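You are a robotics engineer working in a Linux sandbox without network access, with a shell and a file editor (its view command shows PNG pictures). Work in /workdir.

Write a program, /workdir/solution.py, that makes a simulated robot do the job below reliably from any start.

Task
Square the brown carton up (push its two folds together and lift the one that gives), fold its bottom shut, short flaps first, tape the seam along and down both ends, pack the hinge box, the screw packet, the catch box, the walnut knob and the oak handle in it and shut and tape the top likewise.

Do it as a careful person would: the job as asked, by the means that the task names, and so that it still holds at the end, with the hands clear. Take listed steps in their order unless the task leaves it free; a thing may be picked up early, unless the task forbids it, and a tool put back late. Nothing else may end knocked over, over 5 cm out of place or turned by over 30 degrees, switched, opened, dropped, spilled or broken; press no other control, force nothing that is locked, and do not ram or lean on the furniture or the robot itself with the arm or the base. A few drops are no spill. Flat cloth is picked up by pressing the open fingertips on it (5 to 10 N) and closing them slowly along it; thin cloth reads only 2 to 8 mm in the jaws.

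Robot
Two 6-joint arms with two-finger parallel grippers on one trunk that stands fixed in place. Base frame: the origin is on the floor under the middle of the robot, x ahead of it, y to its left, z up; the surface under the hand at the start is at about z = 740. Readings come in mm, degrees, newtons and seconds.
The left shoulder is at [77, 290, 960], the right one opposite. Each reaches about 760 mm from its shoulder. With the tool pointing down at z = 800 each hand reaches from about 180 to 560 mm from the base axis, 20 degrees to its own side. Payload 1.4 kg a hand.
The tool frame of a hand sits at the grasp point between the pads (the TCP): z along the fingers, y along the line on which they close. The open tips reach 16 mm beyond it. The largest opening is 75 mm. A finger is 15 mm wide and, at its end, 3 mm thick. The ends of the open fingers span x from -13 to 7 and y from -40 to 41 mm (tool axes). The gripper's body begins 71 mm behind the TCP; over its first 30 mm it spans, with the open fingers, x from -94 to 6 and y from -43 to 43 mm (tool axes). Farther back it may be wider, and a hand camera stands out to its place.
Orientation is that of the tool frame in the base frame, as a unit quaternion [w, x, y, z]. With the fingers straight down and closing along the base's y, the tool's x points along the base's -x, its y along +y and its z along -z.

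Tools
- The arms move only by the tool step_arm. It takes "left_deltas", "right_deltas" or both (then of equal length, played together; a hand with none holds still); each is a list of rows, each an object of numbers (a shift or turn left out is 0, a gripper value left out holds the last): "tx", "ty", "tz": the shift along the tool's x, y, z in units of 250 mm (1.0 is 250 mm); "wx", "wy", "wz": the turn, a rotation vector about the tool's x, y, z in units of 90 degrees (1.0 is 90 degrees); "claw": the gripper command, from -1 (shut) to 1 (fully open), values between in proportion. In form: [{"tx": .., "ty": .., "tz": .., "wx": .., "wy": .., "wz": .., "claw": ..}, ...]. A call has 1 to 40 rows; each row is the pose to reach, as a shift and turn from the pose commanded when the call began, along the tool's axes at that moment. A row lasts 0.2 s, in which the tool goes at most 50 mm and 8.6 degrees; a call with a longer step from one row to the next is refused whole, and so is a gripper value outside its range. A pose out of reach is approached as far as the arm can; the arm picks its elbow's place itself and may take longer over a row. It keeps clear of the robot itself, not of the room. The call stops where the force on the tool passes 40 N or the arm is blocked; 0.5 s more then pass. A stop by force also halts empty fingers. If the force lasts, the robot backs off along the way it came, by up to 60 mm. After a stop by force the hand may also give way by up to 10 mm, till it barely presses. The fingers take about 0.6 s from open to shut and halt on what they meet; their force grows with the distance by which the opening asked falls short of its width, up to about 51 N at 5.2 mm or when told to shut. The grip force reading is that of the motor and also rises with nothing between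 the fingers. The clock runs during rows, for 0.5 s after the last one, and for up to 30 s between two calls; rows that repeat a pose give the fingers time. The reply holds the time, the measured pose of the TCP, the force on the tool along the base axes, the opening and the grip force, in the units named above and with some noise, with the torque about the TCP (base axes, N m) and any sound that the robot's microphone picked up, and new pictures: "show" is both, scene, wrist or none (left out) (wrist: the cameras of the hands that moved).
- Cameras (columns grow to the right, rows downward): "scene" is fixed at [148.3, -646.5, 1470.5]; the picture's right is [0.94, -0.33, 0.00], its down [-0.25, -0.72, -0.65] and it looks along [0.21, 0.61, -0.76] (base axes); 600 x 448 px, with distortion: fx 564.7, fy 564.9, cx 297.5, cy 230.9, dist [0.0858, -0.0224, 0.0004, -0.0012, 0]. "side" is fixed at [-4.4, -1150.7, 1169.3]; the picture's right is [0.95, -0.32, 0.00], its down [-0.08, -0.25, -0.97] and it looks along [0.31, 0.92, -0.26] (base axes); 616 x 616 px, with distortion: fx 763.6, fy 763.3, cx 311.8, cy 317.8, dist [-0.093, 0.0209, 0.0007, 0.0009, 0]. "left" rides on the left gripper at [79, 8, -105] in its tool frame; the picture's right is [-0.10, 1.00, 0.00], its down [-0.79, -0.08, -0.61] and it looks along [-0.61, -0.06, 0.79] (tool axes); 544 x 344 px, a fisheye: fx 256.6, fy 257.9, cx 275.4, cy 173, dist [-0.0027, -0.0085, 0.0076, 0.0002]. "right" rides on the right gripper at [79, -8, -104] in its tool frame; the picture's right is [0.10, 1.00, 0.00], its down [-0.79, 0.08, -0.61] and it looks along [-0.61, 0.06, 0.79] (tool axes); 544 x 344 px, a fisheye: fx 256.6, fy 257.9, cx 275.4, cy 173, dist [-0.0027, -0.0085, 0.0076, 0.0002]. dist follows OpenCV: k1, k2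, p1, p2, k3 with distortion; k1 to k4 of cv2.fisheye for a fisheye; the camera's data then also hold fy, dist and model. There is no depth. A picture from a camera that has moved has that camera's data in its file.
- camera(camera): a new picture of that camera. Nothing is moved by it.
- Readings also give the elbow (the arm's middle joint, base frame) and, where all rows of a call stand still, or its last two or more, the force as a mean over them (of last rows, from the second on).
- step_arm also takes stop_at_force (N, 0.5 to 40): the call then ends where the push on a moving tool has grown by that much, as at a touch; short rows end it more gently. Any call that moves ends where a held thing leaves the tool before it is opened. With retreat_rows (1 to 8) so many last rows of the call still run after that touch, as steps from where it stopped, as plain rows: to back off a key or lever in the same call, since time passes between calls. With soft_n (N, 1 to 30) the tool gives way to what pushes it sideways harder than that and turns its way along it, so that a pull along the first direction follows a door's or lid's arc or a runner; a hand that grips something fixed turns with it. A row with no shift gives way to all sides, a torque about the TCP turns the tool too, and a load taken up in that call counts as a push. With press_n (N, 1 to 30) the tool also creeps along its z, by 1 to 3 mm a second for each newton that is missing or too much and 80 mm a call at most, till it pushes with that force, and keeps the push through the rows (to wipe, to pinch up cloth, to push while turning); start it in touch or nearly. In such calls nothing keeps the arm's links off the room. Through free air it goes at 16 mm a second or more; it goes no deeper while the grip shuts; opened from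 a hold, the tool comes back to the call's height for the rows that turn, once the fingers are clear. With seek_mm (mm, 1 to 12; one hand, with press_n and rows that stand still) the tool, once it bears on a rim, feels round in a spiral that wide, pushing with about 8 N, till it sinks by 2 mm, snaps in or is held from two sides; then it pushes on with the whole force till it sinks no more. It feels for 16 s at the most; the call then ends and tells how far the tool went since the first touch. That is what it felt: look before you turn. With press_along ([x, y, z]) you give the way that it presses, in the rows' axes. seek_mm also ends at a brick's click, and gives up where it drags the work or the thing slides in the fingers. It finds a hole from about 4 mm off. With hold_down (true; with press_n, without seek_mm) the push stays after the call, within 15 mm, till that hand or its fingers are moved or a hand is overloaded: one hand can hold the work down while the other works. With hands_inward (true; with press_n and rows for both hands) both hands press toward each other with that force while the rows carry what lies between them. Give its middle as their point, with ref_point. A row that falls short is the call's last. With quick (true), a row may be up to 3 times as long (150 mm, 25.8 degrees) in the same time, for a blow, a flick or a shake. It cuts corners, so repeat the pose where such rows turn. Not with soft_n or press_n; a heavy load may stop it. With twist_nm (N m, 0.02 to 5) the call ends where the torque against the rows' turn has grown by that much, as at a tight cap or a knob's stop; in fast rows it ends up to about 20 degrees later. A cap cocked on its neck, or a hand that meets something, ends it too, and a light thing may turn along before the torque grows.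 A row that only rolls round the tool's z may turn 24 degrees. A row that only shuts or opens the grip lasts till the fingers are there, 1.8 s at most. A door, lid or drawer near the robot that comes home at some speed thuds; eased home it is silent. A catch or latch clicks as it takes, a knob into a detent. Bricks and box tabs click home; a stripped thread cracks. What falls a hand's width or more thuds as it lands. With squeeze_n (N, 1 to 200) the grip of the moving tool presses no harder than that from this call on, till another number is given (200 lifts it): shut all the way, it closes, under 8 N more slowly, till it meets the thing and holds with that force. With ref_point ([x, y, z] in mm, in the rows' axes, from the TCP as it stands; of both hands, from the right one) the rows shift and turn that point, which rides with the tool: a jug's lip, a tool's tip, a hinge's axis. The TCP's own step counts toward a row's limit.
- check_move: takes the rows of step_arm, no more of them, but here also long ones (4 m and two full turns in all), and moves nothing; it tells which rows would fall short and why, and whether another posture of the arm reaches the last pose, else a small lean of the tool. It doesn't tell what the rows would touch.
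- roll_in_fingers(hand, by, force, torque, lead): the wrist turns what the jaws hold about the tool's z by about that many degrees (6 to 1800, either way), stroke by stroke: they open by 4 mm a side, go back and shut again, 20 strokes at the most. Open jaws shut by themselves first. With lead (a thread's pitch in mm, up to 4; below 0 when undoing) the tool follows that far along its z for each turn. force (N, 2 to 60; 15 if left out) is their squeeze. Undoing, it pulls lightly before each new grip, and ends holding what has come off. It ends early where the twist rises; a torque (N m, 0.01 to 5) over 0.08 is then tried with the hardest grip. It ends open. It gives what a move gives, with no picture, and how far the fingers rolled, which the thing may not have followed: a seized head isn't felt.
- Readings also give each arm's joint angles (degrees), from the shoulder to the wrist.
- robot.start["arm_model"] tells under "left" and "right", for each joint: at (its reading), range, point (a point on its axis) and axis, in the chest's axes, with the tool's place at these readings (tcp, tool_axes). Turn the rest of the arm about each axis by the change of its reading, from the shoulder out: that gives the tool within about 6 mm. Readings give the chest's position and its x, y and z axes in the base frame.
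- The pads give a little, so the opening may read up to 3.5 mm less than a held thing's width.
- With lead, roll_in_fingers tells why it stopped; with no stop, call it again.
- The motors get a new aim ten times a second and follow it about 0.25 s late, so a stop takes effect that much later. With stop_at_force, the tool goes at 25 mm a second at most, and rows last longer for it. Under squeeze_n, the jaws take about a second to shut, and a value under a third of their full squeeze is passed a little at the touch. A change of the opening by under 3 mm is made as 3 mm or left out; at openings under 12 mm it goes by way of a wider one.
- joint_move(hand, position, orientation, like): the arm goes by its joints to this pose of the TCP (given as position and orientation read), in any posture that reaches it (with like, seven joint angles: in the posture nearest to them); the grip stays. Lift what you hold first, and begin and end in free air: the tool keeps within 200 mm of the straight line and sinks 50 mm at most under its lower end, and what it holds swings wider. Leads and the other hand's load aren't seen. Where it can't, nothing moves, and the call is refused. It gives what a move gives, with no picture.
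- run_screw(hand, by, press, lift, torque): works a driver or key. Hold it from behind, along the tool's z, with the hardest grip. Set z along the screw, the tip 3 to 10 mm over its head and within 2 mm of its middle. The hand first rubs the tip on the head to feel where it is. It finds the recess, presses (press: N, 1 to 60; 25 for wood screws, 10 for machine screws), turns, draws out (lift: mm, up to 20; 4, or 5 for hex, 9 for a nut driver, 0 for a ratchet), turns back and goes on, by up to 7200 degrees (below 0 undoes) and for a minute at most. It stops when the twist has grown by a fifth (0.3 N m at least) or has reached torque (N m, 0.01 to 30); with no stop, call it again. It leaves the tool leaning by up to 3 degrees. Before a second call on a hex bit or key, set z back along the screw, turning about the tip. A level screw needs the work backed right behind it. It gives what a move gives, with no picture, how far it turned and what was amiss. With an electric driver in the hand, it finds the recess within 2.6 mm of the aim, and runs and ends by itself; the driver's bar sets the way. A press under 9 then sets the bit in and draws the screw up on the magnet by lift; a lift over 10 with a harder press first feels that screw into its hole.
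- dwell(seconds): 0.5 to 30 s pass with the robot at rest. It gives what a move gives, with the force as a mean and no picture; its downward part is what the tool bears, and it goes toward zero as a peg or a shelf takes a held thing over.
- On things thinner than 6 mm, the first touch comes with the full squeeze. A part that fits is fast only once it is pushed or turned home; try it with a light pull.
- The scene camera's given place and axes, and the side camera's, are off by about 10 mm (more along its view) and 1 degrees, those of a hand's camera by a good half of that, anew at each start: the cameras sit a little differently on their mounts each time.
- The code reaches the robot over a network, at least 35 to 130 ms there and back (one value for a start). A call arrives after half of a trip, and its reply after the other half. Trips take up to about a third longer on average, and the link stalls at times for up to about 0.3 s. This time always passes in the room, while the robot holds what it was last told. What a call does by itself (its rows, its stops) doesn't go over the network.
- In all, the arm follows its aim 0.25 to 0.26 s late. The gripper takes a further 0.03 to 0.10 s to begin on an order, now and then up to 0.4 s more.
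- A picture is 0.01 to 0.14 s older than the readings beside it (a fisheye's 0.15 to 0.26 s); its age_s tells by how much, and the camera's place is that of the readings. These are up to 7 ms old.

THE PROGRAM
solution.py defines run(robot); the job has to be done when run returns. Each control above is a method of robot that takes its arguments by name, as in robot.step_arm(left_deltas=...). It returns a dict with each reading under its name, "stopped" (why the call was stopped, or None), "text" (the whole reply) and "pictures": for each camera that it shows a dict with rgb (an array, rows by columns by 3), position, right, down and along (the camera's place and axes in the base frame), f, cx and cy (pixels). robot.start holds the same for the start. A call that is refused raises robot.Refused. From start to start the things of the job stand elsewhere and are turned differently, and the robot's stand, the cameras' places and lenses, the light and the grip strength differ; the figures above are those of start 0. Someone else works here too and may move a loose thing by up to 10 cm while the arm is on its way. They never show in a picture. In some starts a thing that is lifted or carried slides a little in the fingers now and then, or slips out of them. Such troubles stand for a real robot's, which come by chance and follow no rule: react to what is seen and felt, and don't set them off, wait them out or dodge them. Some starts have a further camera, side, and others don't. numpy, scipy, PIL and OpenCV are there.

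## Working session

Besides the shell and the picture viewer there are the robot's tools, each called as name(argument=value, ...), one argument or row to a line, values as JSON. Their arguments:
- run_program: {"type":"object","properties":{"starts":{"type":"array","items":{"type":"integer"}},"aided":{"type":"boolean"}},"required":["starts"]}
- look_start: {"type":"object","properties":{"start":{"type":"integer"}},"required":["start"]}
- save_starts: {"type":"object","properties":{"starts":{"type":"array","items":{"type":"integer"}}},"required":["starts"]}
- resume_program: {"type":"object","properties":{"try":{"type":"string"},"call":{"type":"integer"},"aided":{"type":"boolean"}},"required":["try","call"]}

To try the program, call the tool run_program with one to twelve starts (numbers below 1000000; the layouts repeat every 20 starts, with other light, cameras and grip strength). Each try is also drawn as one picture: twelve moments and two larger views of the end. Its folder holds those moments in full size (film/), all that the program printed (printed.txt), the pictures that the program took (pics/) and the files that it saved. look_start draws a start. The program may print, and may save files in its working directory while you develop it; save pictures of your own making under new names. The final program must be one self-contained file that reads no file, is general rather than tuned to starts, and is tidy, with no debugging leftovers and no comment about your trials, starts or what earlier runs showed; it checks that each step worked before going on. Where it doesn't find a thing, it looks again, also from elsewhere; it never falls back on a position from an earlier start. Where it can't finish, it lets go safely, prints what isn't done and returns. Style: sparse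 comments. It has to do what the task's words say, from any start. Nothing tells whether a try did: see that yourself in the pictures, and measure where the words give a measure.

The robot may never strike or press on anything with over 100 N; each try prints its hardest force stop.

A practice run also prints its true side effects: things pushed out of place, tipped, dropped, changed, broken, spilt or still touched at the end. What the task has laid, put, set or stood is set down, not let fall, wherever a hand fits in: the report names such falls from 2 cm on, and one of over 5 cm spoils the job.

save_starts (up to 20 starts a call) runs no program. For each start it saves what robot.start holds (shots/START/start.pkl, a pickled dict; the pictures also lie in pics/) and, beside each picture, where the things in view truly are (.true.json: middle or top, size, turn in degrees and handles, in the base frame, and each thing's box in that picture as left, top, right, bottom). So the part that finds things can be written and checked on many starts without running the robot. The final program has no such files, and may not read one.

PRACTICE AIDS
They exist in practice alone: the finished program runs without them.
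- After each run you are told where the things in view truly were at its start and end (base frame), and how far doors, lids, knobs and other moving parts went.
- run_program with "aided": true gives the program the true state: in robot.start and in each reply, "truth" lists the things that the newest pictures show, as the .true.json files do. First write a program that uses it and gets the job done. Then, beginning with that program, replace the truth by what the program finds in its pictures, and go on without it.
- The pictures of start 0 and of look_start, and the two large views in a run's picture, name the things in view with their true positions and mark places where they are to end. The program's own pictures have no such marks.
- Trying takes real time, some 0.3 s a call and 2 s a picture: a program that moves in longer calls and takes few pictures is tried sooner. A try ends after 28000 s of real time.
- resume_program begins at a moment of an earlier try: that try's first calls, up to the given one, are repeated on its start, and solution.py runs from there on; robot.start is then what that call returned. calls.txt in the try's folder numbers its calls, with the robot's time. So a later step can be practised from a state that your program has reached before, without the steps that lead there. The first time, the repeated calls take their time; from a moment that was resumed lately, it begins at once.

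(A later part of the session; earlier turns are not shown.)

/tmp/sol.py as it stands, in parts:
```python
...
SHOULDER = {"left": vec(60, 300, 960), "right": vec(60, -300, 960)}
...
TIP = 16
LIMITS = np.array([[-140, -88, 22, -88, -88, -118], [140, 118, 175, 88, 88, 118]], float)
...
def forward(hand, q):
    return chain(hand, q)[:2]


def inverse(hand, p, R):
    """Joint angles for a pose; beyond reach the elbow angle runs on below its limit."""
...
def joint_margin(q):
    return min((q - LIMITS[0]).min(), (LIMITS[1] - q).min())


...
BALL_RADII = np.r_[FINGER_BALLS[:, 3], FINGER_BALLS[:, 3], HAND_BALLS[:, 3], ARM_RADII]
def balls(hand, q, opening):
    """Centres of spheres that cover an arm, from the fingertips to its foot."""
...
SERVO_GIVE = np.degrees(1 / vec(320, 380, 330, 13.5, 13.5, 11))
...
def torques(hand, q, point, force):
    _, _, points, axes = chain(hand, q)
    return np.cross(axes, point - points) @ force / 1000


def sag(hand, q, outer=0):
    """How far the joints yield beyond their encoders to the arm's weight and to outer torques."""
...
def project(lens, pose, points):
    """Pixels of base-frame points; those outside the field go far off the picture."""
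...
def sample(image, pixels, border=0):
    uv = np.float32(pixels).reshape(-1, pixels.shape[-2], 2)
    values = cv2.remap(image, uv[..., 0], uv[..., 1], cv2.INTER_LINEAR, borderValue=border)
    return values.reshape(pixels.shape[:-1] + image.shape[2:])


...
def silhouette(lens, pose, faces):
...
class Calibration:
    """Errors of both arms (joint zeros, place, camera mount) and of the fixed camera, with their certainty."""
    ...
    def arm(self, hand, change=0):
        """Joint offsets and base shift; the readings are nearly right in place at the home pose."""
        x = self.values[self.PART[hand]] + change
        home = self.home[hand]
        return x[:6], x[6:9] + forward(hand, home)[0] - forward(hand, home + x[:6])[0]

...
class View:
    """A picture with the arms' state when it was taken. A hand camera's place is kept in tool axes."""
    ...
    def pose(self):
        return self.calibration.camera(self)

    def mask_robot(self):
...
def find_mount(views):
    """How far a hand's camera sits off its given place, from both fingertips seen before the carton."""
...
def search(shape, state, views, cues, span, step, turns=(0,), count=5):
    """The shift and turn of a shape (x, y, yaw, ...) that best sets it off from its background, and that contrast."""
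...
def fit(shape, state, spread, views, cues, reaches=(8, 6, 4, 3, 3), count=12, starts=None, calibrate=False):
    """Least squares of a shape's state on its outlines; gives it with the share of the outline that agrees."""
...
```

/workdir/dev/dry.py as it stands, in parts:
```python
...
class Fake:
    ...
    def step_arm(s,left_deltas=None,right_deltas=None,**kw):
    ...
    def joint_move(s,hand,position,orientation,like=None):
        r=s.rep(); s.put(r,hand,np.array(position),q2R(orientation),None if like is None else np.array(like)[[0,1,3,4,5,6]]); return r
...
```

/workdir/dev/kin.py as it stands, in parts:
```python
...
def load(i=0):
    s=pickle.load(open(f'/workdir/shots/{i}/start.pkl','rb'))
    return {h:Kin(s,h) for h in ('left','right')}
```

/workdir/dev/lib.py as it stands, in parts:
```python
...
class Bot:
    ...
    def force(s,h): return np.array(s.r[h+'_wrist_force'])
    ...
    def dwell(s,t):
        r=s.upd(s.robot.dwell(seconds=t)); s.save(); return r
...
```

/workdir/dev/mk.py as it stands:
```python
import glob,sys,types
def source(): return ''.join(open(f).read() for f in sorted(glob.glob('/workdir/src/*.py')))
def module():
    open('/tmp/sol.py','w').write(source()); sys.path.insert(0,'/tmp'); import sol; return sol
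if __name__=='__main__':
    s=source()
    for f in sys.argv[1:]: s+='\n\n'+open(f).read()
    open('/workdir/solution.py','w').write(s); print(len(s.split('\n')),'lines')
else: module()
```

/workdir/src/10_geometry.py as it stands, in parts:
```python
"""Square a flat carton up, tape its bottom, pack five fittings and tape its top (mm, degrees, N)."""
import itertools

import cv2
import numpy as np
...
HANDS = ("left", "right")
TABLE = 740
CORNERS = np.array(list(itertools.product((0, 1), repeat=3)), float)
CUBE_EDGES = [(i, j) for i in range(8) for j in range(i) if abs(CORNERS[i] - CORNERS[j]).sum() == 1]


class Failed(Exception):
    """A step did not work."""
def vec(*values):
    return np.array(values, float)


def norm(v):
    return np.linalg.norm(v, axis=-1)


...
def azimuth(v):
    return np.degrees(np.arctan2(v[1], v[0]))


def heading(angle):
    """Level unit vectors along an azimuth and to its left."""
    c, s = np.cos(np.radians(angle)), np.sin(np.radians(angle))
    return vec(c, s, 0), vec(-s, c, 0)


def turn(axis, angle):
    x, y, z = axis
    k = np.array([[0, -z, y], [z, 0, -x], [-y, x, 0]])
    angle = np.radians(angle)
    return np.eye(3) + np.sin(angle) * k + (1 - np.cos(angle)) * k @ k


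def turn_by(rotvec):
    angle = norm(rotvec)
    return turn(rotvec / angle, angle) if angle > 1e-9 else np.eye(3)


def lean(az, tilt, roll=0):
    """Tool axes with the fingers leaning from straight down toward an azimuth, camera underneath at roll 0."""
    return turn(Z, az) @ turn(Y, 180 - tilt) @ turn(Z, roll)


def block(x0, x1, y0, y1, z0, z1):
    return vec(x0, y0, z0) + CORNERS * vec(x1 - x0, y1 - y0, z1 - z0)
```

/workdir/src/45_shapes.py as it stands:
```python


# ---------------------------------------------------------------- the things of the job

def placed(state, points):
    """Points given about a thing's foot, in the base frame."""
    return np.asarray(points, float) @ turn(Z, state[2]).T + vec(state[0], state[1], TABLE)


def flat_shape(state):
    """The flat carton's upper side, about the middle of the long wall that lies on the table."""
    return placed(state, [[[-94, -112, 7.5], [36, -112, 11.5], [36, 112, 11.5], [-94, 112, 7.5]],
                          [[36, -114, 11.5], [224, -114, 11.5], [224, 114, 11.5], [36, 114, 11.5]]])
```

View /workdir/v/m.png

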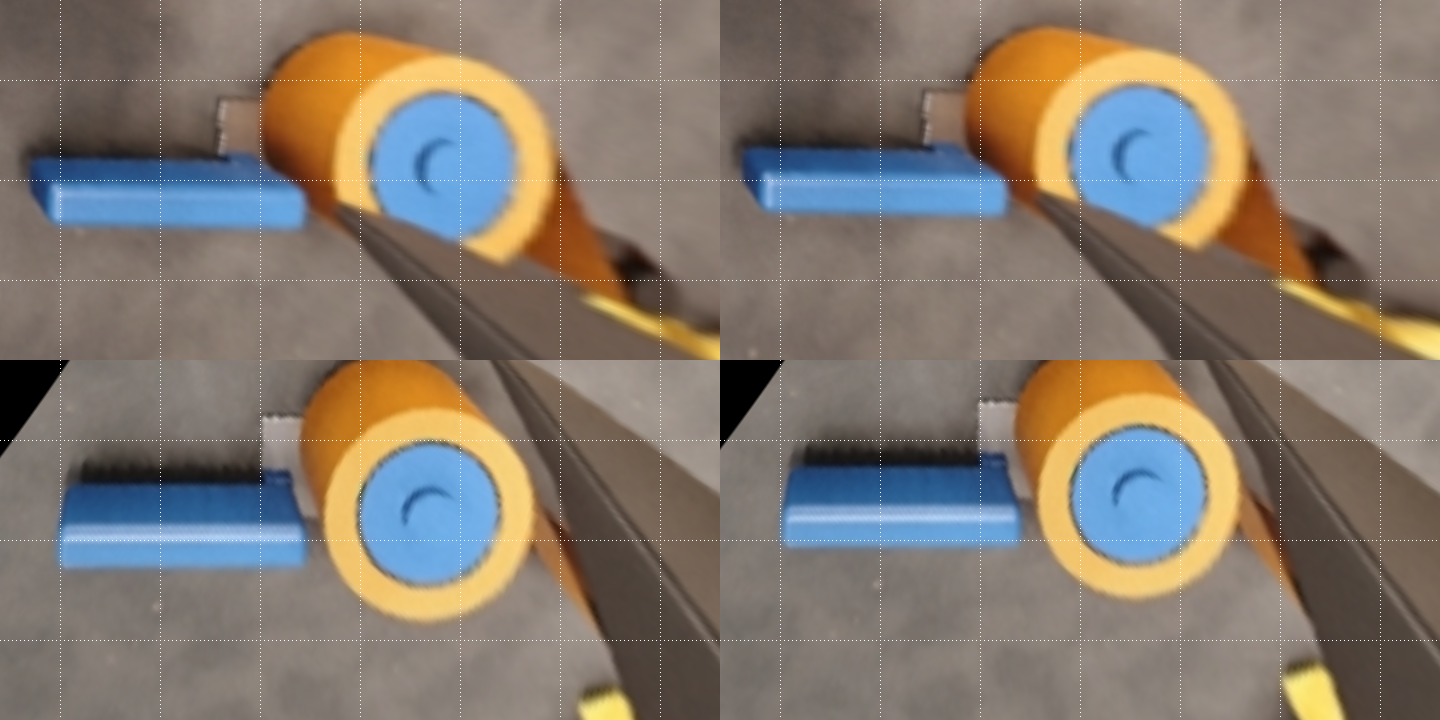

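```bash
cd /workdir; python3 - <<'E'
s=open('src/10_geometry.py').read()
s=s.replace("import itertools\n","import itertools\nfrom typing import NamedTuple\n")
s=s.replace("CUBE_EDGES = [(i, j) for i in range(8) for j in range(i) if abs(CORNERS[i] - CORNERS[j]).sum() == 1]\n","CUBE_FACES = np.array([[0, 1, 3, 2], [4, 5, 7, 6], [0, 1, 5, 4], [2, 3, 7, 6], [0, 2, 6, 4], [1, 3, 7, 5]])\n")
s=s.replace("    return vec(x0, y0, z0) + CORNERS * vec(x1 - x0, y1 - y0, z1 - z0)","    return (vec(x0, y0, z0) + CORNERS * vec(x1 - x0, y1 - y0, z1 - z0))[CUBE_FACES]")
open('src/10_geometry.py','w').write(s)
E
cat >> src/45_shapes.py <<'E'


def drum(x, y, radius, z0, z1):
    ring = np.array([vec(x, y, 0) + radius * heading(30 * i)[0] for i in range(13)])
    sides = [[a + z0 * Z, b + z0 * Z, b + z1 * Z, a + z1 * Z] for a, b in zip(ring, ring[1:])]
    return np.array(sides + [ring[[i, i + 1, 10 - i, 11 - i]] + z1 * Z for i in range(5)])


def gun_shape(state):
    """The blue parts of the tape gun lying on its side: the handle and the hub of the roll."""
    return placed(state, np.vstack([block(-152, -29, -28, -6, 13, 45), drum(30, 12, 35, 54, 55)[12:]]))


def placard_shape(state):
    return placed(state, [[[-210, 0, 0], [210, 0, 0], [210, 96, 265], [-210, 96, 265]]])


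class Fitting(NamedTuple):
    name: str
    size: tuple
    cue: str

    def shape(self, state):
        """State: x, y, yaw and the height of its foot above the table."""
        length, width, height = self.size
        if length == width:
            faces = np.vstack([drum(0, 0, 19, 20, 32), drum(0, 0, 13, 0, 6)[:12]])
        else:
            faces = block(-length / 2, length / 2, -width / 2, width / 2, 0, height)
        return placed(state, faces + state[3] * Z)


FITTINGS = (Fitting("screw packet", (56, 40, 30), "warm"), Fitting("hinge box", (80, 42, 26), "blue"),
            Fitting("walnut knob", (38, 38, 34), "walnut"), Fitting("catch box", (60, 32, 22), "white"),
            Fitting("oak handle", (90, 18, 25), "warm"))


def solid(state, x0, x1, y0, y1, z0, z1, tilt=0):
    """An obstacle: a box about a thing's foot, as centre, axes and half sizes."""
    axes = turn(Z, state[2]) @ turn(X, tilt)
    return placed(state, 0 * Z) + axes @ vec(x0 + x1, y0 + y1, z0 + z1) / 2, axes, vec(x1 - x0, y1 - y0, z1 - z0) / 2


def distances(points, solids):
    """Signed distance from each point to the nearest of the solids."""
    centres, axes, halves = (np.array(part) for part in zip(*solids))
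    beyond = abs((points - centres[:, None]) @ axes) - halves[:, None]
    return (norm(np.maximum(beyond, 0)) + np.minimum(beyond.max(axis=2), 0)).min(axis=0)


def gun_solids(state):
    return [solid(state, -154, -20, -30, -4, 0, 47), solid(state, -20, 80, -38, 62, 0, 58),
            solid(state, 60, 154, -63, 0, 0, 58)]
E
cat > src/50_rig.py <<'E'


# ---------------------------------------------------------------- moving the arms

class Aim(NamedTuple):
    """Where a point of the tool (the fingertips, or `at` in tool axes) truly is to be, and how hard it pushes."""

    point: np.ndarray
    axes: np.ndarray
    opening: float
    push: np.ndarray = np.zeros(3)
    at: np.ndarray = TIP * Z

    @property
    def tcp(self):
        return self.point - self.axes @ self.at

    def moved(self, shift):
        return self._replace(point=self.point + shift, push=0 * Z)

    def backed(self, distance):
        return self.moved(-distance * self.axes[:, 2])


def turn_between(a, b):
    return np.degrees(Rotation.from_matrix(b @ a.T).as_rotvec())


class Rig:
    """The two arms, commanded in true coordinates and kept clear of known obstacles."""

    def __init__(self, robot):
        self.robot = robot
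        self.calibration = Calibration()
        self.pose, self.joints, self.opening, self.force = {}, {}, {}, {}
        self.read(robot.start)
        self.command = dict(self.pose)
        self.asked = dict(self.opening)
        self.last = dict.fromkeys(HANDS)
        self.load = dict.fromkeys(HANDS)
        self.adrift = set()
        self.random = np.random.default_rng(0)
        self.room = {"table": [solid(0 * Z, -2e3, 2e3, -2e3, 2e3, -500, 0)],
                     "body": [solid(0 * Z, -300, 169, -500, 500, -500, 126), solid(0 * Z, -70, -20, -25, 25, 0, 900)]}

    def read(self, reply):
        for hand in HANDS:
            if hand + "_position" in reply:
                w, *xyz = reply[hand + "_orientation"]
                self.pose[hand] = vec(*reply[hand + "_position"]), Rotation.from_quat([*xyz, w]).as_matrix()
                self.joints[hand] = inverse(hand, *self.pose[hand])
                self.opening[hand] = reply[hand + "_opening"]
                self.force[hand] = vec(*reply[hand + "_wrist_force"])

    def look(self, name, lens=None):
        lens = lens or self.robot.camera(camera=name)["pictures"][name]
        return View(name, lens, self.joints, dict(self.opening), self.calibration)

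    def wait(self, seconds):
        self.read(self.robot.dwell(seconds=seconds))

    def posture(self, hand, aim):
        return inverse(hand, aim.tcp - self.calibration.arm(hand)[1], aim.axes)

    def aim_at(self, hand, q, opening):
        p, R = forward(hand, q)
        return Aim(p + self.calibration.arm(hand)[1] + TIP * R[:, 2], R, opening)

    def where(self, hand, at=TIP * Z):
        """The hand's true pose, from the readings."""
        q = self.joints[hand]
        lag = q - inverse(hand, *self.command[hand])
        outer = np.sign(lag) * np.maximum(abs(lag) - 0.3, 0) / SERVO_GIVE
        aim = self.aim_at(hand, q + self.calibration.arm(hand)[0] + sag(hand, q, outer), self.asked[hand])
        return aim._replace(point=aim.tcp + aim.axes @ at, at=at)

    def order(self, hand, aim):
        """The pose to command so that the soft arm ends at the aim."""
        q = self.posture(hand, aim)
        outer = torques(hand, q, aim.point, -aim.push)
        if self.load[hand]:
            weight, centre, _ = self.load[hand]
            outer += torques(hand, q, aim.tcp + aim.axes @ centre, -weight * Z)
        q = q - self.calibration.arm(hand)[0] - sag(hand, q, outer) - SERVO_GIVE * outer
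        if joint_margin(q) < -4:
            raise Failed(f"a pose is out of the {hand} arm's reach")
        return forward(hand, np.clip(q, LIMITS[0] + 4.2, LIMITS[1] - 4.2))

    def glide(self, step=12, spin=5, rest=2, squeeze=None, **paths):
        """Move one or both hands straight from aim to aim, in step with each other; gives the replies' text."""
        paths = {hand: [path] if isinstance(path, Aim) else path for hand, path in paths.items()}
        tracks = {hand: [] for hand in paths}
        now = {hand: self.last[hand] or self.where(hand) for hand in paths}
        for leg in zip(*paths.values()):
            rows = 1
            for hand, aim in zip(paths, leg):
                (p0, R0), (p1, R1) = (tracks[hand] or [self.command[hand]])[-1][:2], self.order(hand, aim)
                rows = max(rows, int(np.ceil(max(norm(p1 - p0) / step, norm(turn_between(R0, R1)) / spin))))
            for hand, aim in zip(paths, leg):
                old = now[hand]
                start, swing = old.tcp + old.axes @ aim.at, turn_between(old.axes, aim.axes)
                for t in np.arange(1, rows + 1) / rows:
                    between = aim._replace(point=start + t * (aim.point - start), axes=turn_by(t * swing) @ old.axes,
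                                           push=old.push + t * (aim.push - old.push))
                    tracks[hand].append((*self.order(hand, between), aim.opening))
                now[hand] = aim
        self.last.update(now)
        return self.play({hand: track + track[-1:] * rest for hand, track in tracks.items()}, squeeze)

    def play(self, tracks, squeeze=None):
        text = ""
        for first in range(0, max(map(len, tracks.values())), 40):
            arguments = {"squeeze_n": squeeze} if squeeze else {}
            for hand, track in tracks.items():
                p0, R0 = self.command[hand]
                rows = [np.r_[R0.T @ (p - p0) / 250, R0.T @ turn_between(R0, R) / 90, np.clip(width / 37.5 - 1, -1, 1)]
                        for p, R, width in track[first:first + 40]]
                arguments[hand + "_deltas"] = [dict(zip("tx ty tz wx wy wz claw".split(), row.tolist())) for row in rows]
            try:
                reply = self.robot.step_arm(**arguments)
            except self.robot.Refused as refusal:
                self.last.update(dict.fromkeys(tracks))
                raise Failed(f"a move was refused: {refusal}") from None
            self.read(reply)
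            text += reply["text"]
            for hand, track in tracks.items():
                *self.command[hand], self.asked[hand] = track[:first + 40][-1]
            if reply["stopped"] or "short by" in reply["text"]:
                for hand in tracks:
                    self.command[hand], self.last[hand] = self.pose[hand], None
                    self.adrift.add(hand)
                raise Failed(f"a move ended early: {reply['stopped'] or 'out of reach'}")
        return text

    def grip(self, hand, opening, squeeze=None):
        self.glide(rest=4, squeeze=squeeze, **{hand: (self.last[hand] or self.where(hand))._replace(opening=opening)})
        return self.opening[hand]

    def spheres(self, hand, q, opening, load=None):
        centres, radii = balls(hand, q, opening)[:-3], BALL_RADII[:-3]
        if load:
            p, R = forward(hand, q)
            centres, radii = np.vstack([centres, p + load[2][:, :3] @ R.T]), np.r_[radii, load[2][:, 3]]
        return centres + self.calibration.arm(hand)[1], radii

    def obstacles(self, *without):
        return [part for name, parts in self.room.items() if name not in without for part in parts]

    def clearance(self, hand, q, opening, solids, load=None, other=None):
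        centres, radii = self.spheres(hand, q, opening, load)
        gaps = distances(centres, solids)
        if other is not None:
            gaps = np.minimum(gaps, (norm(centres[:, None] - other[0]) - other[1]).min(axis=1) - 6)
        return (gaps - radii).min()

    def ease(self, hand, aim, solids, load=None):
        """Room to spare at an aim, in mm, a degree short of a joint's limit counting as 2 mm."""
        q = self.posture(hand, aim)
        spare = 2 * (joint_margin(q - self.calibration.arm(hand)[0]) - 4)
        return spare if spare < -30 else min(spare, self.clearance(hand, q, aim.opening, solids, load))

    def other_arm(self, hand):
        other = HANDS[hand == "left"]
        return self.spheres(other, self.posture(other, self.where(other)), self.opening[other], self.load[other])

    def route(self, hand, goal, opening):
        """Joint waypoints to a posture that keep clear of the room and the other arm."""
        start, solids, other = self.posture(hand, self.where(hand)), self.obstacles(), self.other_arm(hand)
        lever = vec(8, 8, 7, 4, 4, 3)

        def gap(q):
            return self.clearance(hand, q, opening, solids, self.load[hand], other)

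        ends = [(start, gap(start) - 2), (goal, gap(goal) - 2)]

        def free(a, b):
            count = int(norm((b - a) * lever) / 14) + 2
            for t in self.random.permutation(np.arange(1, count + 1)) / count:
                q = a + t * (b - a)
                if gap(q) < min(16, *[room + 0.1 * norm((q - end) * lever) for end, room in ends]):
                    return False
            return True

        def nearby(q, reach):
            change = reach * (self.random.normal(size=6) * vec(1, 0.7, 0.7, 1, 1, 1) - vec(0, 1, 0.3, 0.5, 0, 0))
            return np.clip(q + change, LIMITS[0] + 10, LIMITS[1] - 10)

        if free(start, goal):
            return [start, goal]
        onward, back = [[start]], [[goal]]
        for attempt in range(900):
            grown, facing = (onward, back) if attempt % 2 else (back, onward)
            branch = grown[self.random.integers(len(grown)) if attempt > 120 else 0]
            q = nearby(branch[-1], min(3 + attempt / 8, self.random.uniform(4, 25)))
            if free(branch[-1], q):
                grown.append(branch + [q])
                for twig in sorted(facing, key=lambda twig: norm((twig[-1] - q) * lever))[:6]:
                    if free(q, twig[-1]):
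                        way = grown[-1] + twig[::-1]
                        return way if attempt % 2 else way[::-1]
        raise Failed(f"no clear way for the {hand} arm")

    def travel(self, **aims):
        """Take each hand through free air to its aim, one after the other."""
        for hand, aim in aims.items():
            way = self.route(hand, self.posture(hand, aim), max(aim.opening, self.opening[hand]))
            postures = [a + t * (b - a) for a, b in zip(way, way[1:])
                        for t in np.linspace(0, 1, int(abs(b - a).max() / 9) + 2)[1:]]
            path = [self.aim_at(hand, q, aim.opening) for q in postures[:-1]] + [aim]
            self.glide(step=30 if self.load[hand] else 42, spin=7.5, rest=3, **{hand: path})
            if hand in self.adrift:
                self.anchor(hand)

    def anchor(self, hand):
        """After a move that ended early, make the commanded pose known again."""
        p, R = self.command[hand]
        x, y, z, w = Rotation.from_matrix(R).as_quat().tolist()
        try:
            self.read(self.robot.joint_move(hand=hand, position=p.tolist(), orientation=[w, x, y, z]))
            self.adrift.discard(hand)
        except self.robot.Refused:
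            pass
E
cat > src/60_survey.py <<'E'


# ---------------------------------------------------------------- finding things

def cues_of(views, kind, ignoring=()):
    cues = [view.cue(kind) for view in views]
    for view, cue in zip(views, cues):
        for faces in ignoring:
            cue[cv2.dilate(silhouette(view.lens, view.pose, faces), np.ones((5, 5), np.uint8)) > 0] = np.nan
    return cues


def find_table(views, carton):
    """The table's front left corner and the direction of its front edge, from the light strip round its top."""
    grid = np.stack(np.meshgrid(np.arange(0, 1000, 4.0), np.arange(-800, 800, 4.0), [TABLE]), -1)[:, :, 0]
    layers = np.array([sample(cue, project(view.lens, view.pose, grid), np.nan)
                       for view, cue in zip(views, cues_of(views, "card", [flat_shape(carton)]))])
    seen = np.isfinite(layers)
    ridges = [cv2.morphologyEx(np.nan_to_num(layer, nan=1), cv2.MORPH_TOPHAT, np.ones((7, 7))) for layer in layers]
    ridge = (ridges * seen).sum(axis=0) / np.maximum(seen.sum(axis=0), 2)
    middle = placed(carton, 65 * X)
    spots, weights = grid[ridge > 0.05] - middle, ridge[ridge > 0.05]

    def strongest(direction, nearest, farthest):
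        votes, bins = np.histogram(spots @ direction, np.arange(nearest, farthest, 4), weights=weights)
        votes = np.convolve(votes, [-1, -1, -1, 0, 2, 2, 2, 0, -1, -1, -1], "valid")
        return votes.max(), bins[votes.argmax() + 5] + 2

    yaw = max(np.arange(-150, -30, 0.5), key=lambda yaw: strongest(-heading(yaw)[1], 70, 450)[0])
    right, back = heading(yaw)
    corner = middle - back * (strongest(-back, 70, 450)[1] + 5) - right * (strongest(-right, 350, 950)[1] + 5)
    return vec(corner[0], corner[1], yaw)


class Survey:
    """Finds the things on the table and keeps the rig's obstacles up to date."""

    def __init__(self, rig):
        self.rig = rig
        self.first = {name: rig.look(name, rig.robot.start["pictures"][name]) for name in ("scene", "right", "left")}
        self.flat = self.table = self.gun = None
        self.fittings = {}

    def gaze(self, hand, target, distance, az, tilt, roll, ahead=0):
        """An aim at which the hand's camera sees the target just beyond the fingertips, or `ahead` mm above them."""
        R, camera = lean(az, tilt, roll), self.first[hand].place
        sight = vec(ahead, 0, TIP) - camera
        return Aim(target, R, 75, at=camera + distance * sight / norm(sight))

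    def outlooks(self, hand, target, distances_, ahead, room=25):
        """Postures from which the hand's camera looks down on a target."""
        rig, found = self.rig, []
        solids, other, az = rig.obstacles(), rig.other_arm(hand), azimuth(target - SHOULDER[hand])
        for distance, swing, tilt, roll in itertools.product(distances_, range(-100, 101, 25), (-30, -15, 0, 15, 35),
                                                             (-90, -45, 0, 45, 90)):
            aim = self.gaze(hand, target, distance, az + swing, tilt, roll, ahead)
            q, sight = rig.posture(hand, aim), aim.axes @ (aim.at - self.first[hand].place) / distance
            if sight[2] < -0.6 and joint_margin(q) > 9 and rig.clearance(hand, q, 75, solids, other=other) > room:
                found.append((q, sight))
        return found

    def visit(self, hand, q):
        self.rig.travel(**{hand: self.rig.aim_at(hand, q, 75)})
        return self.rig.look(hand)

    def park(self, hand):
        q = vec(-12, -22, 108, 55, 0, 0) if hand == "left" else vec(-35, -15, 112, 55, 0, 0)
        self.rig.travel(**{hand: self.rig.aim_at(hand, q, 75)})

    def calibrate(self):
        """Find the flat carton, and from its outline in many postures the errors of the arms and cameras."""
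        rig, views = self.rig, list(self.first.values())
        cues = cues_of(views, "card")
        guess, contrast = search(flat_shape, (380, -120, -90), views[:2], cues[:2], 300, 20, range(-90, 90, 8))
        if contrast < 0.3:
            raise Failed("the flat carton was not found")
        starts = [search(flat_shape, guess, [view], [cue], 70, 7, range(-12, 13, 3), 8)[0]
                  for view, cue in zip(views, cues)]
        self.flat = fit(flat_shape, guess, (50, 50, 20), views, cues, (12, 12, 10, 8, 6, 4, 3), 24, starts, True)[0]
        self.map_room(views)
        for hand, idle in (HANDS, HANDS[::-1]):
            self.park(idle)
            views += [rig.look(idle), rig.look("scene")]
            middle = placed(self.flat, 65 * X)
            visited = [self.first[hand].joints[hand]]
            for ahead, count in ((0, 3), (45, 5)):
                options = [q for q, _ in self.outlooks(hand, middle, (260, 340), ahead, 45)]
                tour = []
                for _ in range(count):
                    tour.append(max(options, key=lambda q: min(norm((q - old) * vec(2, 1, 1, 1, 1, 0.6))
                                                               for old in visited + tour)))
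                visited += tour
                views += [self.visit(hand, q) for q in sorted(tour, key=lambda q: q[5] if ahead else -q[5])]
                if not ahead:
                    mount = find_mount(views[-count:])
            rig.calibration.mount[hand] = mount
        self.park("right")
        for view in views:
            view.mask_robot()
        self.flat, agreement = fit(flat_shape, self.flat, (50, 50, 20), views, cues_of(views, "card"),
                                   (24, 20, 16, 12, 9, 6, 4, 3, 3), 24, calibrate=True)
        rig.last = dict.fromkeys(HANDS)
        self.views, self.agreement = views, agreement
        self.map_room(views)

    def map_room(self, views):
        self.table = find_table(views, self.flat)
        cues = cues_of(views, "white", [flat_shape(self.flat)])
        guess = np.r_[(placed(self.flat, 65 * X) + 230 * heading(self.table[2])[1])[:2], self.table[2]]
        placard = search(placard_shape, guess, views, cues, 170, 14, range(-32, 33, 4), 10)[0]
        placard = fit(placard_shape, placard, (20, 20, 5), views, cues, count=24)[0]
        self.placard = placard
        self.rig.room.update(placard=[solid(placard, -212, 212, 0, 150, -20, 284, -20)],
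                             wall=[solid(self.table, -500, 0, -900, 900, 0, 900)],
                             carton=[solid(self.flat, -95, 225, -114, 114, 0, 12)])
E
cat > /tmp/probe.py <<'E'
def run(robot):
    import pickle,time
    np.set_printoptions(precision=1,suppress=True,linewidth=200)
    T={}; cam=robot.camera
    class R:
        def __getattr__(s,k): return getattr(robot,k)
        def camera(s,camera):
            r=cam(camera=camera); T.update({t['name']:t for t in r.get('truth',[])}); return r
    t=time.time(); rig=Rig(R()); S=Survey(rig)
    try:
        S.calibrate(); c=T['brown carton']
        print(S.flat-vec(*c['centre'][:2],c['yaw']),round(S.agreement,2),rig.calibration.mount,round(time.time()-t))
        V=S.views+[rig.look('left'),rig.look('right')]
        pickle.dump(([(v.name,v.lens,{h:q-sag(h,q) for h,q in v.joints.items()},v.openings) for v in V],rig.calibration.values,rig.calibration.mount,S.flat,T),open('survey.pkl','wb'))
    except Failed as e: print('FAILED',e)
E
python3 dev/mk.py /tmp/probe.py; cat > /tmp/t14.py <<'E'
import sys; sys.path.insert(0,'/workdir/dev')
from off import *
class F:
    def __init__(s,st): s.start=st
class Stop(Exception): pass
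def park(s,h): raise Stop
Survey.park=park
for i in range(20):
  o=[]
  for j in (i,i+20):
    s,T=start(j); S=Survey(Rig(F(s)))
    try: S.calibrate()
    except Stop: pass
    o+=[S.table.round(),S.placard.round()]
  r=S.rig; t=time.time(); n=[]
  for h,i2,q in (('left','right',vec(-35, -15, 112, 55, 0, 0)),('right','left',vec(-12, -22, 108, 55, 0, 0))):
    r.joints[i2]=q; r.command[i2]=forward(i2,q); n+=[round(r.clearance(i2,q,75,r.obstacles()))]+[len(S.outlooks(h,placed(S.flat,65*X),(260,340),a,45)) for a in (0,45)]
  print(i,*o,n,round(time.time()-t,1))
E
python3 /tmp/t14.py
```

```text
857 lines
0 [  9. 125. -56.] [ 573. -139.  -82.] [ 10. 130. -56.] [ 564. -139.  -80.] [166, 0, 0, -215, 184, 222] 0.5
1 [175. 409. -88.] [ 649. -243.  -85.] [178. 400. -88.] [ 640. -246.  -83.] [160, 37, 37, 25, 200, 193] 0.4
2 [232. 442. -90.] [ 711. -165.  -90.] [230. 433. -90.] [ 711. -158.  -92.] [164, 39, 39, 63, 201, 196] 0.4
3 [217. 474. -91.] [ 605. -186.  -91.] [218. 488. -92.] [ 596. -182.  -92.] [164, 46, 47, 132, 204, 212] 0.5
4 [123. 420. -88.] [ 598. -220.  -85.] [ 453.  108. -121.] [ 593. -220.  -87.] [160, 7, 10, -113, 201, 232] 0.5
5 [ 94. 469. -82.] [625. -36. -78.] [104. 466. -84.] [626. -39. -79.] [161, 39, 39, 84, 200, 182] 0.5
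6 [216. 444. -86.] [ 703. -147.  -81.] [211. 441. -86.] [ 702. -117.  -79.] [169, 8, 23, 52, 181, 151] 0.4
7 [ 524.  357. -130.] [ 468. -374. -132.] [ 524.  348. -130.] [ 479. -369. -134.] [146, 23, 34, 138, 132, 210] 0.5
8 [250. 446. -92.] [ 685. -192.  -96.] [255. 451. -93.] [ 684. -182.  -97.] [171, 9, 26, 92, 201, 184] 0.4
9 [110. 521. -83.] [550. -54. -83.] [122. 506. -84.] [558. -60. -84.] [162, 99, 67, 111, 190, 195] 0.5
10 [321. 436. -98.] [ 605. -299.  -90.] [304. 434. -97.] [ 594. -293.  -89.] [166, 30, 27, 105, 209, 242] 0.5
11 [200. 409. -88.] [ 578. -270.  -81.] [197. 417. -88.] [ 573. -249.  -81.] [163, 48, 51, 55, 200, 191] 0.5
12 [122. 432. -84.] [ 616. -202.  -83.] [132. 437. -84.] [ 616. -191.  -85.] [164, 45, 43, 60, 193, 219] 0.5
13 [301. 451. -94.] [ 599. -216.  -91.] [303. 447. -94.] [ 605. -224.  -91.] [166, 8, 21, 99, 194, 177] 0.4
14 [246. 418. -92.] [ 590. -253.  -93.] [268. 434. -94.] [ 600. -246.  -95.] [165, 8, 23, 77, 205, 210] 0.4
15 [232. 463. -92.] [664. -84. -87.] [233. 458. -92.] [663. -91. -89.] [165, 37, 36, 91, 205, 210] 0.5
16 [ 84. 438. -83.] [ 602. -123.  -83.] [ 80. 433. -82.] [ 612. -132.  -84.] [169, 83, 79, 51, 129, 212] 0.5
17 [307. 420. -97.] [ 639. -248. -102.] [291. 420. -96.] [ 625. -250. -101.] [166, 32, 36, 91, 206, 216] 0.5
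18 [230. 437. -86.] [ 673. -192.  -86.] [245. 445. -86.] [ 682. -184.  -87.] [167, 12, 28, 55, 182, 152] 0.4
19 [183. 440. -94.] [ 570. -266.  -92.] [184. 442. -94.] [ 562. -249.  -93.] [158, 33, 31, 96, 192, 222] 0.5
```

```bash
cd /workdir && ls && wc -l src/*.py dev/*.py && cat src/10_geometry.py src/20_arm.py
```

```text
dev
pics
runs
shots
solution.py
src
start0
v
   60 src/10_geometry.py
   83 src/20_arm.py
  177 src/30_view.py
  116 src/40_fit.py
   66 src/45_shapes.py
  222 src/50_rig.py
  115 src/60_survey.py
   14 dev/crop.py
   38 dev/dry.py
   23 dev/fitk.py
  177 dev/job.py
   41 dev/kin.py
  185 dev/lib.py
    9 dev/mk.py
   23 dev/mont.py
   20 dev/off.py
   35 dev/vis.py
 1404 total
"""Square a flat carton up, tape its bottom, pack five fittings and tape its top (mm, degrees, N)."""
import itertools
from typing import NamedTuple

import cv2
import numpy as np
from scipy.spatial.transform import Rotation

X, Y, Z = np.eye(3)
HANDS = ("left", "right")
TABLE = 740
CORNERS = np.array(list(itertools.product((0, 1), repeat=3)), float)
CUBE_FACES = np.array([[0, 1, 3, 2], [4, 5, 7, 6], [0, 1, 5, 4], [2, 3, 7, 6], [0, 2, 6, 4], [1, 3, 7, 5]])


class Failed(Exception):
    """A step did not work."""


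def vec(*values):
    return np.array(values, float)


def norm(v):
    return np.linalg.norm(v, axis=-1)


def wrap(angle, period=360):
    return (angle + period / 2) % period - period / 2


def azimuth(v):
    return np.degrees(np.arctan2(v[1], v[0]))


def heading(angle):
    """Level unit vectors along an azimuth and to its left."""
    c, s = np.cos(np.radians(angle)), np.sin(np.radians(angle))
    return vec(c, s, 0), vec(-s, c, 0)


def turn(axis, angle):
    x, y, z = axis
    k = np.array([[0, -z, y], [z, 0, -x], [-y, x, 0]])
    angle = np.radians(angle)
    return np.eye(3) + np.sin(angle) * k + (1 - np.cos(angle)) * k @ k


def turn_by(rotvec):
    angle = norm(rotvec)
    return turn(rotvec / angle, angle) if angle > 1e-9 else np.eye(3)


def lean(az, tilt, roll=0):
    """Tool axes with the fingers leaning from straight down toward an azimuth, camera underneath at roll 0."""
    return turn(Z, az) @ turn(Y, 180 - tilt) @ turn(Z, roll)


def block(x0, x1, y0, y1, z0, z1):
    return (vec(x0, y0, z0) + CORNERS * vec(x1 - x0, y1 - y0, z1 - z0))[CUBE_FACES]


# ---------------------------------------------------------------- arm kinematics

SHOULDER = {"left": vec(60, 300, 960), "right": vec(60, -300, 960)}
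UPPER, FORE, WRIST, FORE_BEND = 264, 252.2, 74, 13.76
GRASP_POINT = vec(44, 0, 166.3)
TIP = 16
LIMITS = np.array([[-140, -88, 22, -88, -88, -118], [140, 118, 175, 88, 88, 118]], float)
FLANGE = np.array([[0, 0, 1], [0, 1, 0], [-1, 0, 0]], float)


def chain(hand, q):
    """TCP, tool axes, and a point on each joint's axis with its direction."""
    out, side = heading(q[0])
    angles = np.radians([q[1], q[1] + q[2] - FORE_BEND, q[1] + q[2] + q[3]])
    links = vec(UPPER, FORE, WRIST)[:, None] * (np.sin(angles)[:, None] * out + np.cos(angles)[:, None] * Z)
    points = SHOULDER[hand] + np.cumsum([0 * out, 20 * out, *links, 0 * out], axis=0)
    pitched = turn(Z, q[0]) @ turn(Y, q[1] + q[2] + q[3] - 90)
    R = pitched @ turn(Z, q[4]) @ turn(X, q[5]) @ FLANGE
    return points[4] + R @ GRASP_POINT, R, points, np.array([Z, side, side, side, pitched[:, 2], R[:, 2]])


def forward(hand, q):
    return chain(hand, q)[:2]


def inverse(hand, p, R):
    """Joint angles for a pose; beyond reach the elbow angle runs on below its limit."""
    w = p - R @ GRASP_POINT - SHOULDER[hand]
    az = azimuth(w)
    m = turn(Z, -az) @ R @ FLANGE.T
    pitch = np.arctan2(-m[2, 0], m[0, 0])
    r, z = np.hypot(w[0], w[1]) - 20 - WRIST * np.cos(pitch), w[2] + WRIST * np.sin(pitch)
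    excess = max(0, np.hypot(r, z) - (UPPER + FORE - 1))
    d = max(np.hypot(r, z) - excess, 20)
    lift = np.degrees(np.arctan2(r, z) - np.arccos((UPPER ** 2 + d * d - FORE ** 2) / (2 * UPPER * d)))
    elbow = 180 + FORE_BEND - np.degrees(np.arccos((UPPER ** 2 + FORE ** 2 - d * d) / (2 * UPPER * FORE)))
    return vec(az, lift, elbow - excess, wrap(np.degrees(pitch) + 90 - lift - elbow),
               np.degrees(np.arcsin(np.clip(m[1, 0], -1, 1))), np.degrees(np.arctan2(-m[1, 2], m[1, 1])))


def joint_margin(q):
    return min((q - LIMITS[0]).min(), (LIMITS[1] - q).min())


FINGER_BALLS = np.array([[0, 2, 12, 4], [-5, 4, -10, 9], [-15, 7, -34, 14], [-48, 5, -48, 12], [-4, 13, -61, 10],
                         [-80, 6, -66, 13]], float)
HAND_BALLS = np.array([[-12, 26, -88, 17], [-12, -26, -88, 17], [-75, 26, -88, 17], [-75, -26, -88, 17],
                       [-40, 0, -130, 30], [82, 0, -114, 17]], float)
ARM_RADII = vec(35, 37, 52, 35, 35, 35, 55, 42, 42, 42, 55, 50)
BALL_RADII = np.r_[FINGER_BALLS[:, 3], FINGER_BALLS[:, 3], HAND_BALLS[:, 3], ARM_RADII]


def balls(hand, q, opening):
    """Centres of spheres that cover an arm, from the fingertips to its foot."""
    p, R, points, axes = chain(hand, q)
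    finger = FINGER_BALLS[:, :3] + opening / 2 * Y
    t = vec(0, 0.25, 0.5, 0.75)[:, None]
    return np.vstack([p + np.vstack([finger, finger * (1, -1, 1), HAND_BALLS[:, :3]]) @ R.T,
                      points[4] + 10 * axes[4], points[4] + 66 * axes[4], points[3] + t * (points[2] - points[3]),
                      points[2] + t * (points[1] - points[2]), points[1], points[0] - 60 * Z])


SERVO_GIVE = np.degrees(1 / vec(320, 380, 330, 13.5, 13.5, 11))
GEAR_GIVE = vec(0.04, 0.04, 0.06, 0.3, 0.3, 0.3)
GEAR_PLAY = vec(0.08, 0, 0, 0.1, 0.1, 0.1)


def torques(hand, q, point, force):
    _, _, points, axes = chain(hand, q)
    return np.cross(axes, point - points) @ force / 1000


def sag(hand, q, outer=0):
    """How far the joints yield beyond their encoders to the arm's weight and to outer torques."""
    _, R, points, axes = chain(hand, q)
    centres = np.array([(points[1] + points[2]) / 2, (points[2] + points[3]) / 2, (points[3] + points[4]) / 2,
                        points[4] + 20 * R[:, 2], points[4] + R @ vec(10, 0, 80)])
    weights = np.triu(np.ones((6, 5)), -1) * vec(12, 9, 4.5, 4, 7)
    moments = np.einsum("jm,jmk->jk", weights, centres - points[:, None]) / 1000
    torque = outer + axes[:, 1] * moments[:, 0] - axes[:, 0] * moments[:, 1]
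    return GEAR_GIVE * torque + GEAR_PLAY * np.tanh(torque / 0.1)
```

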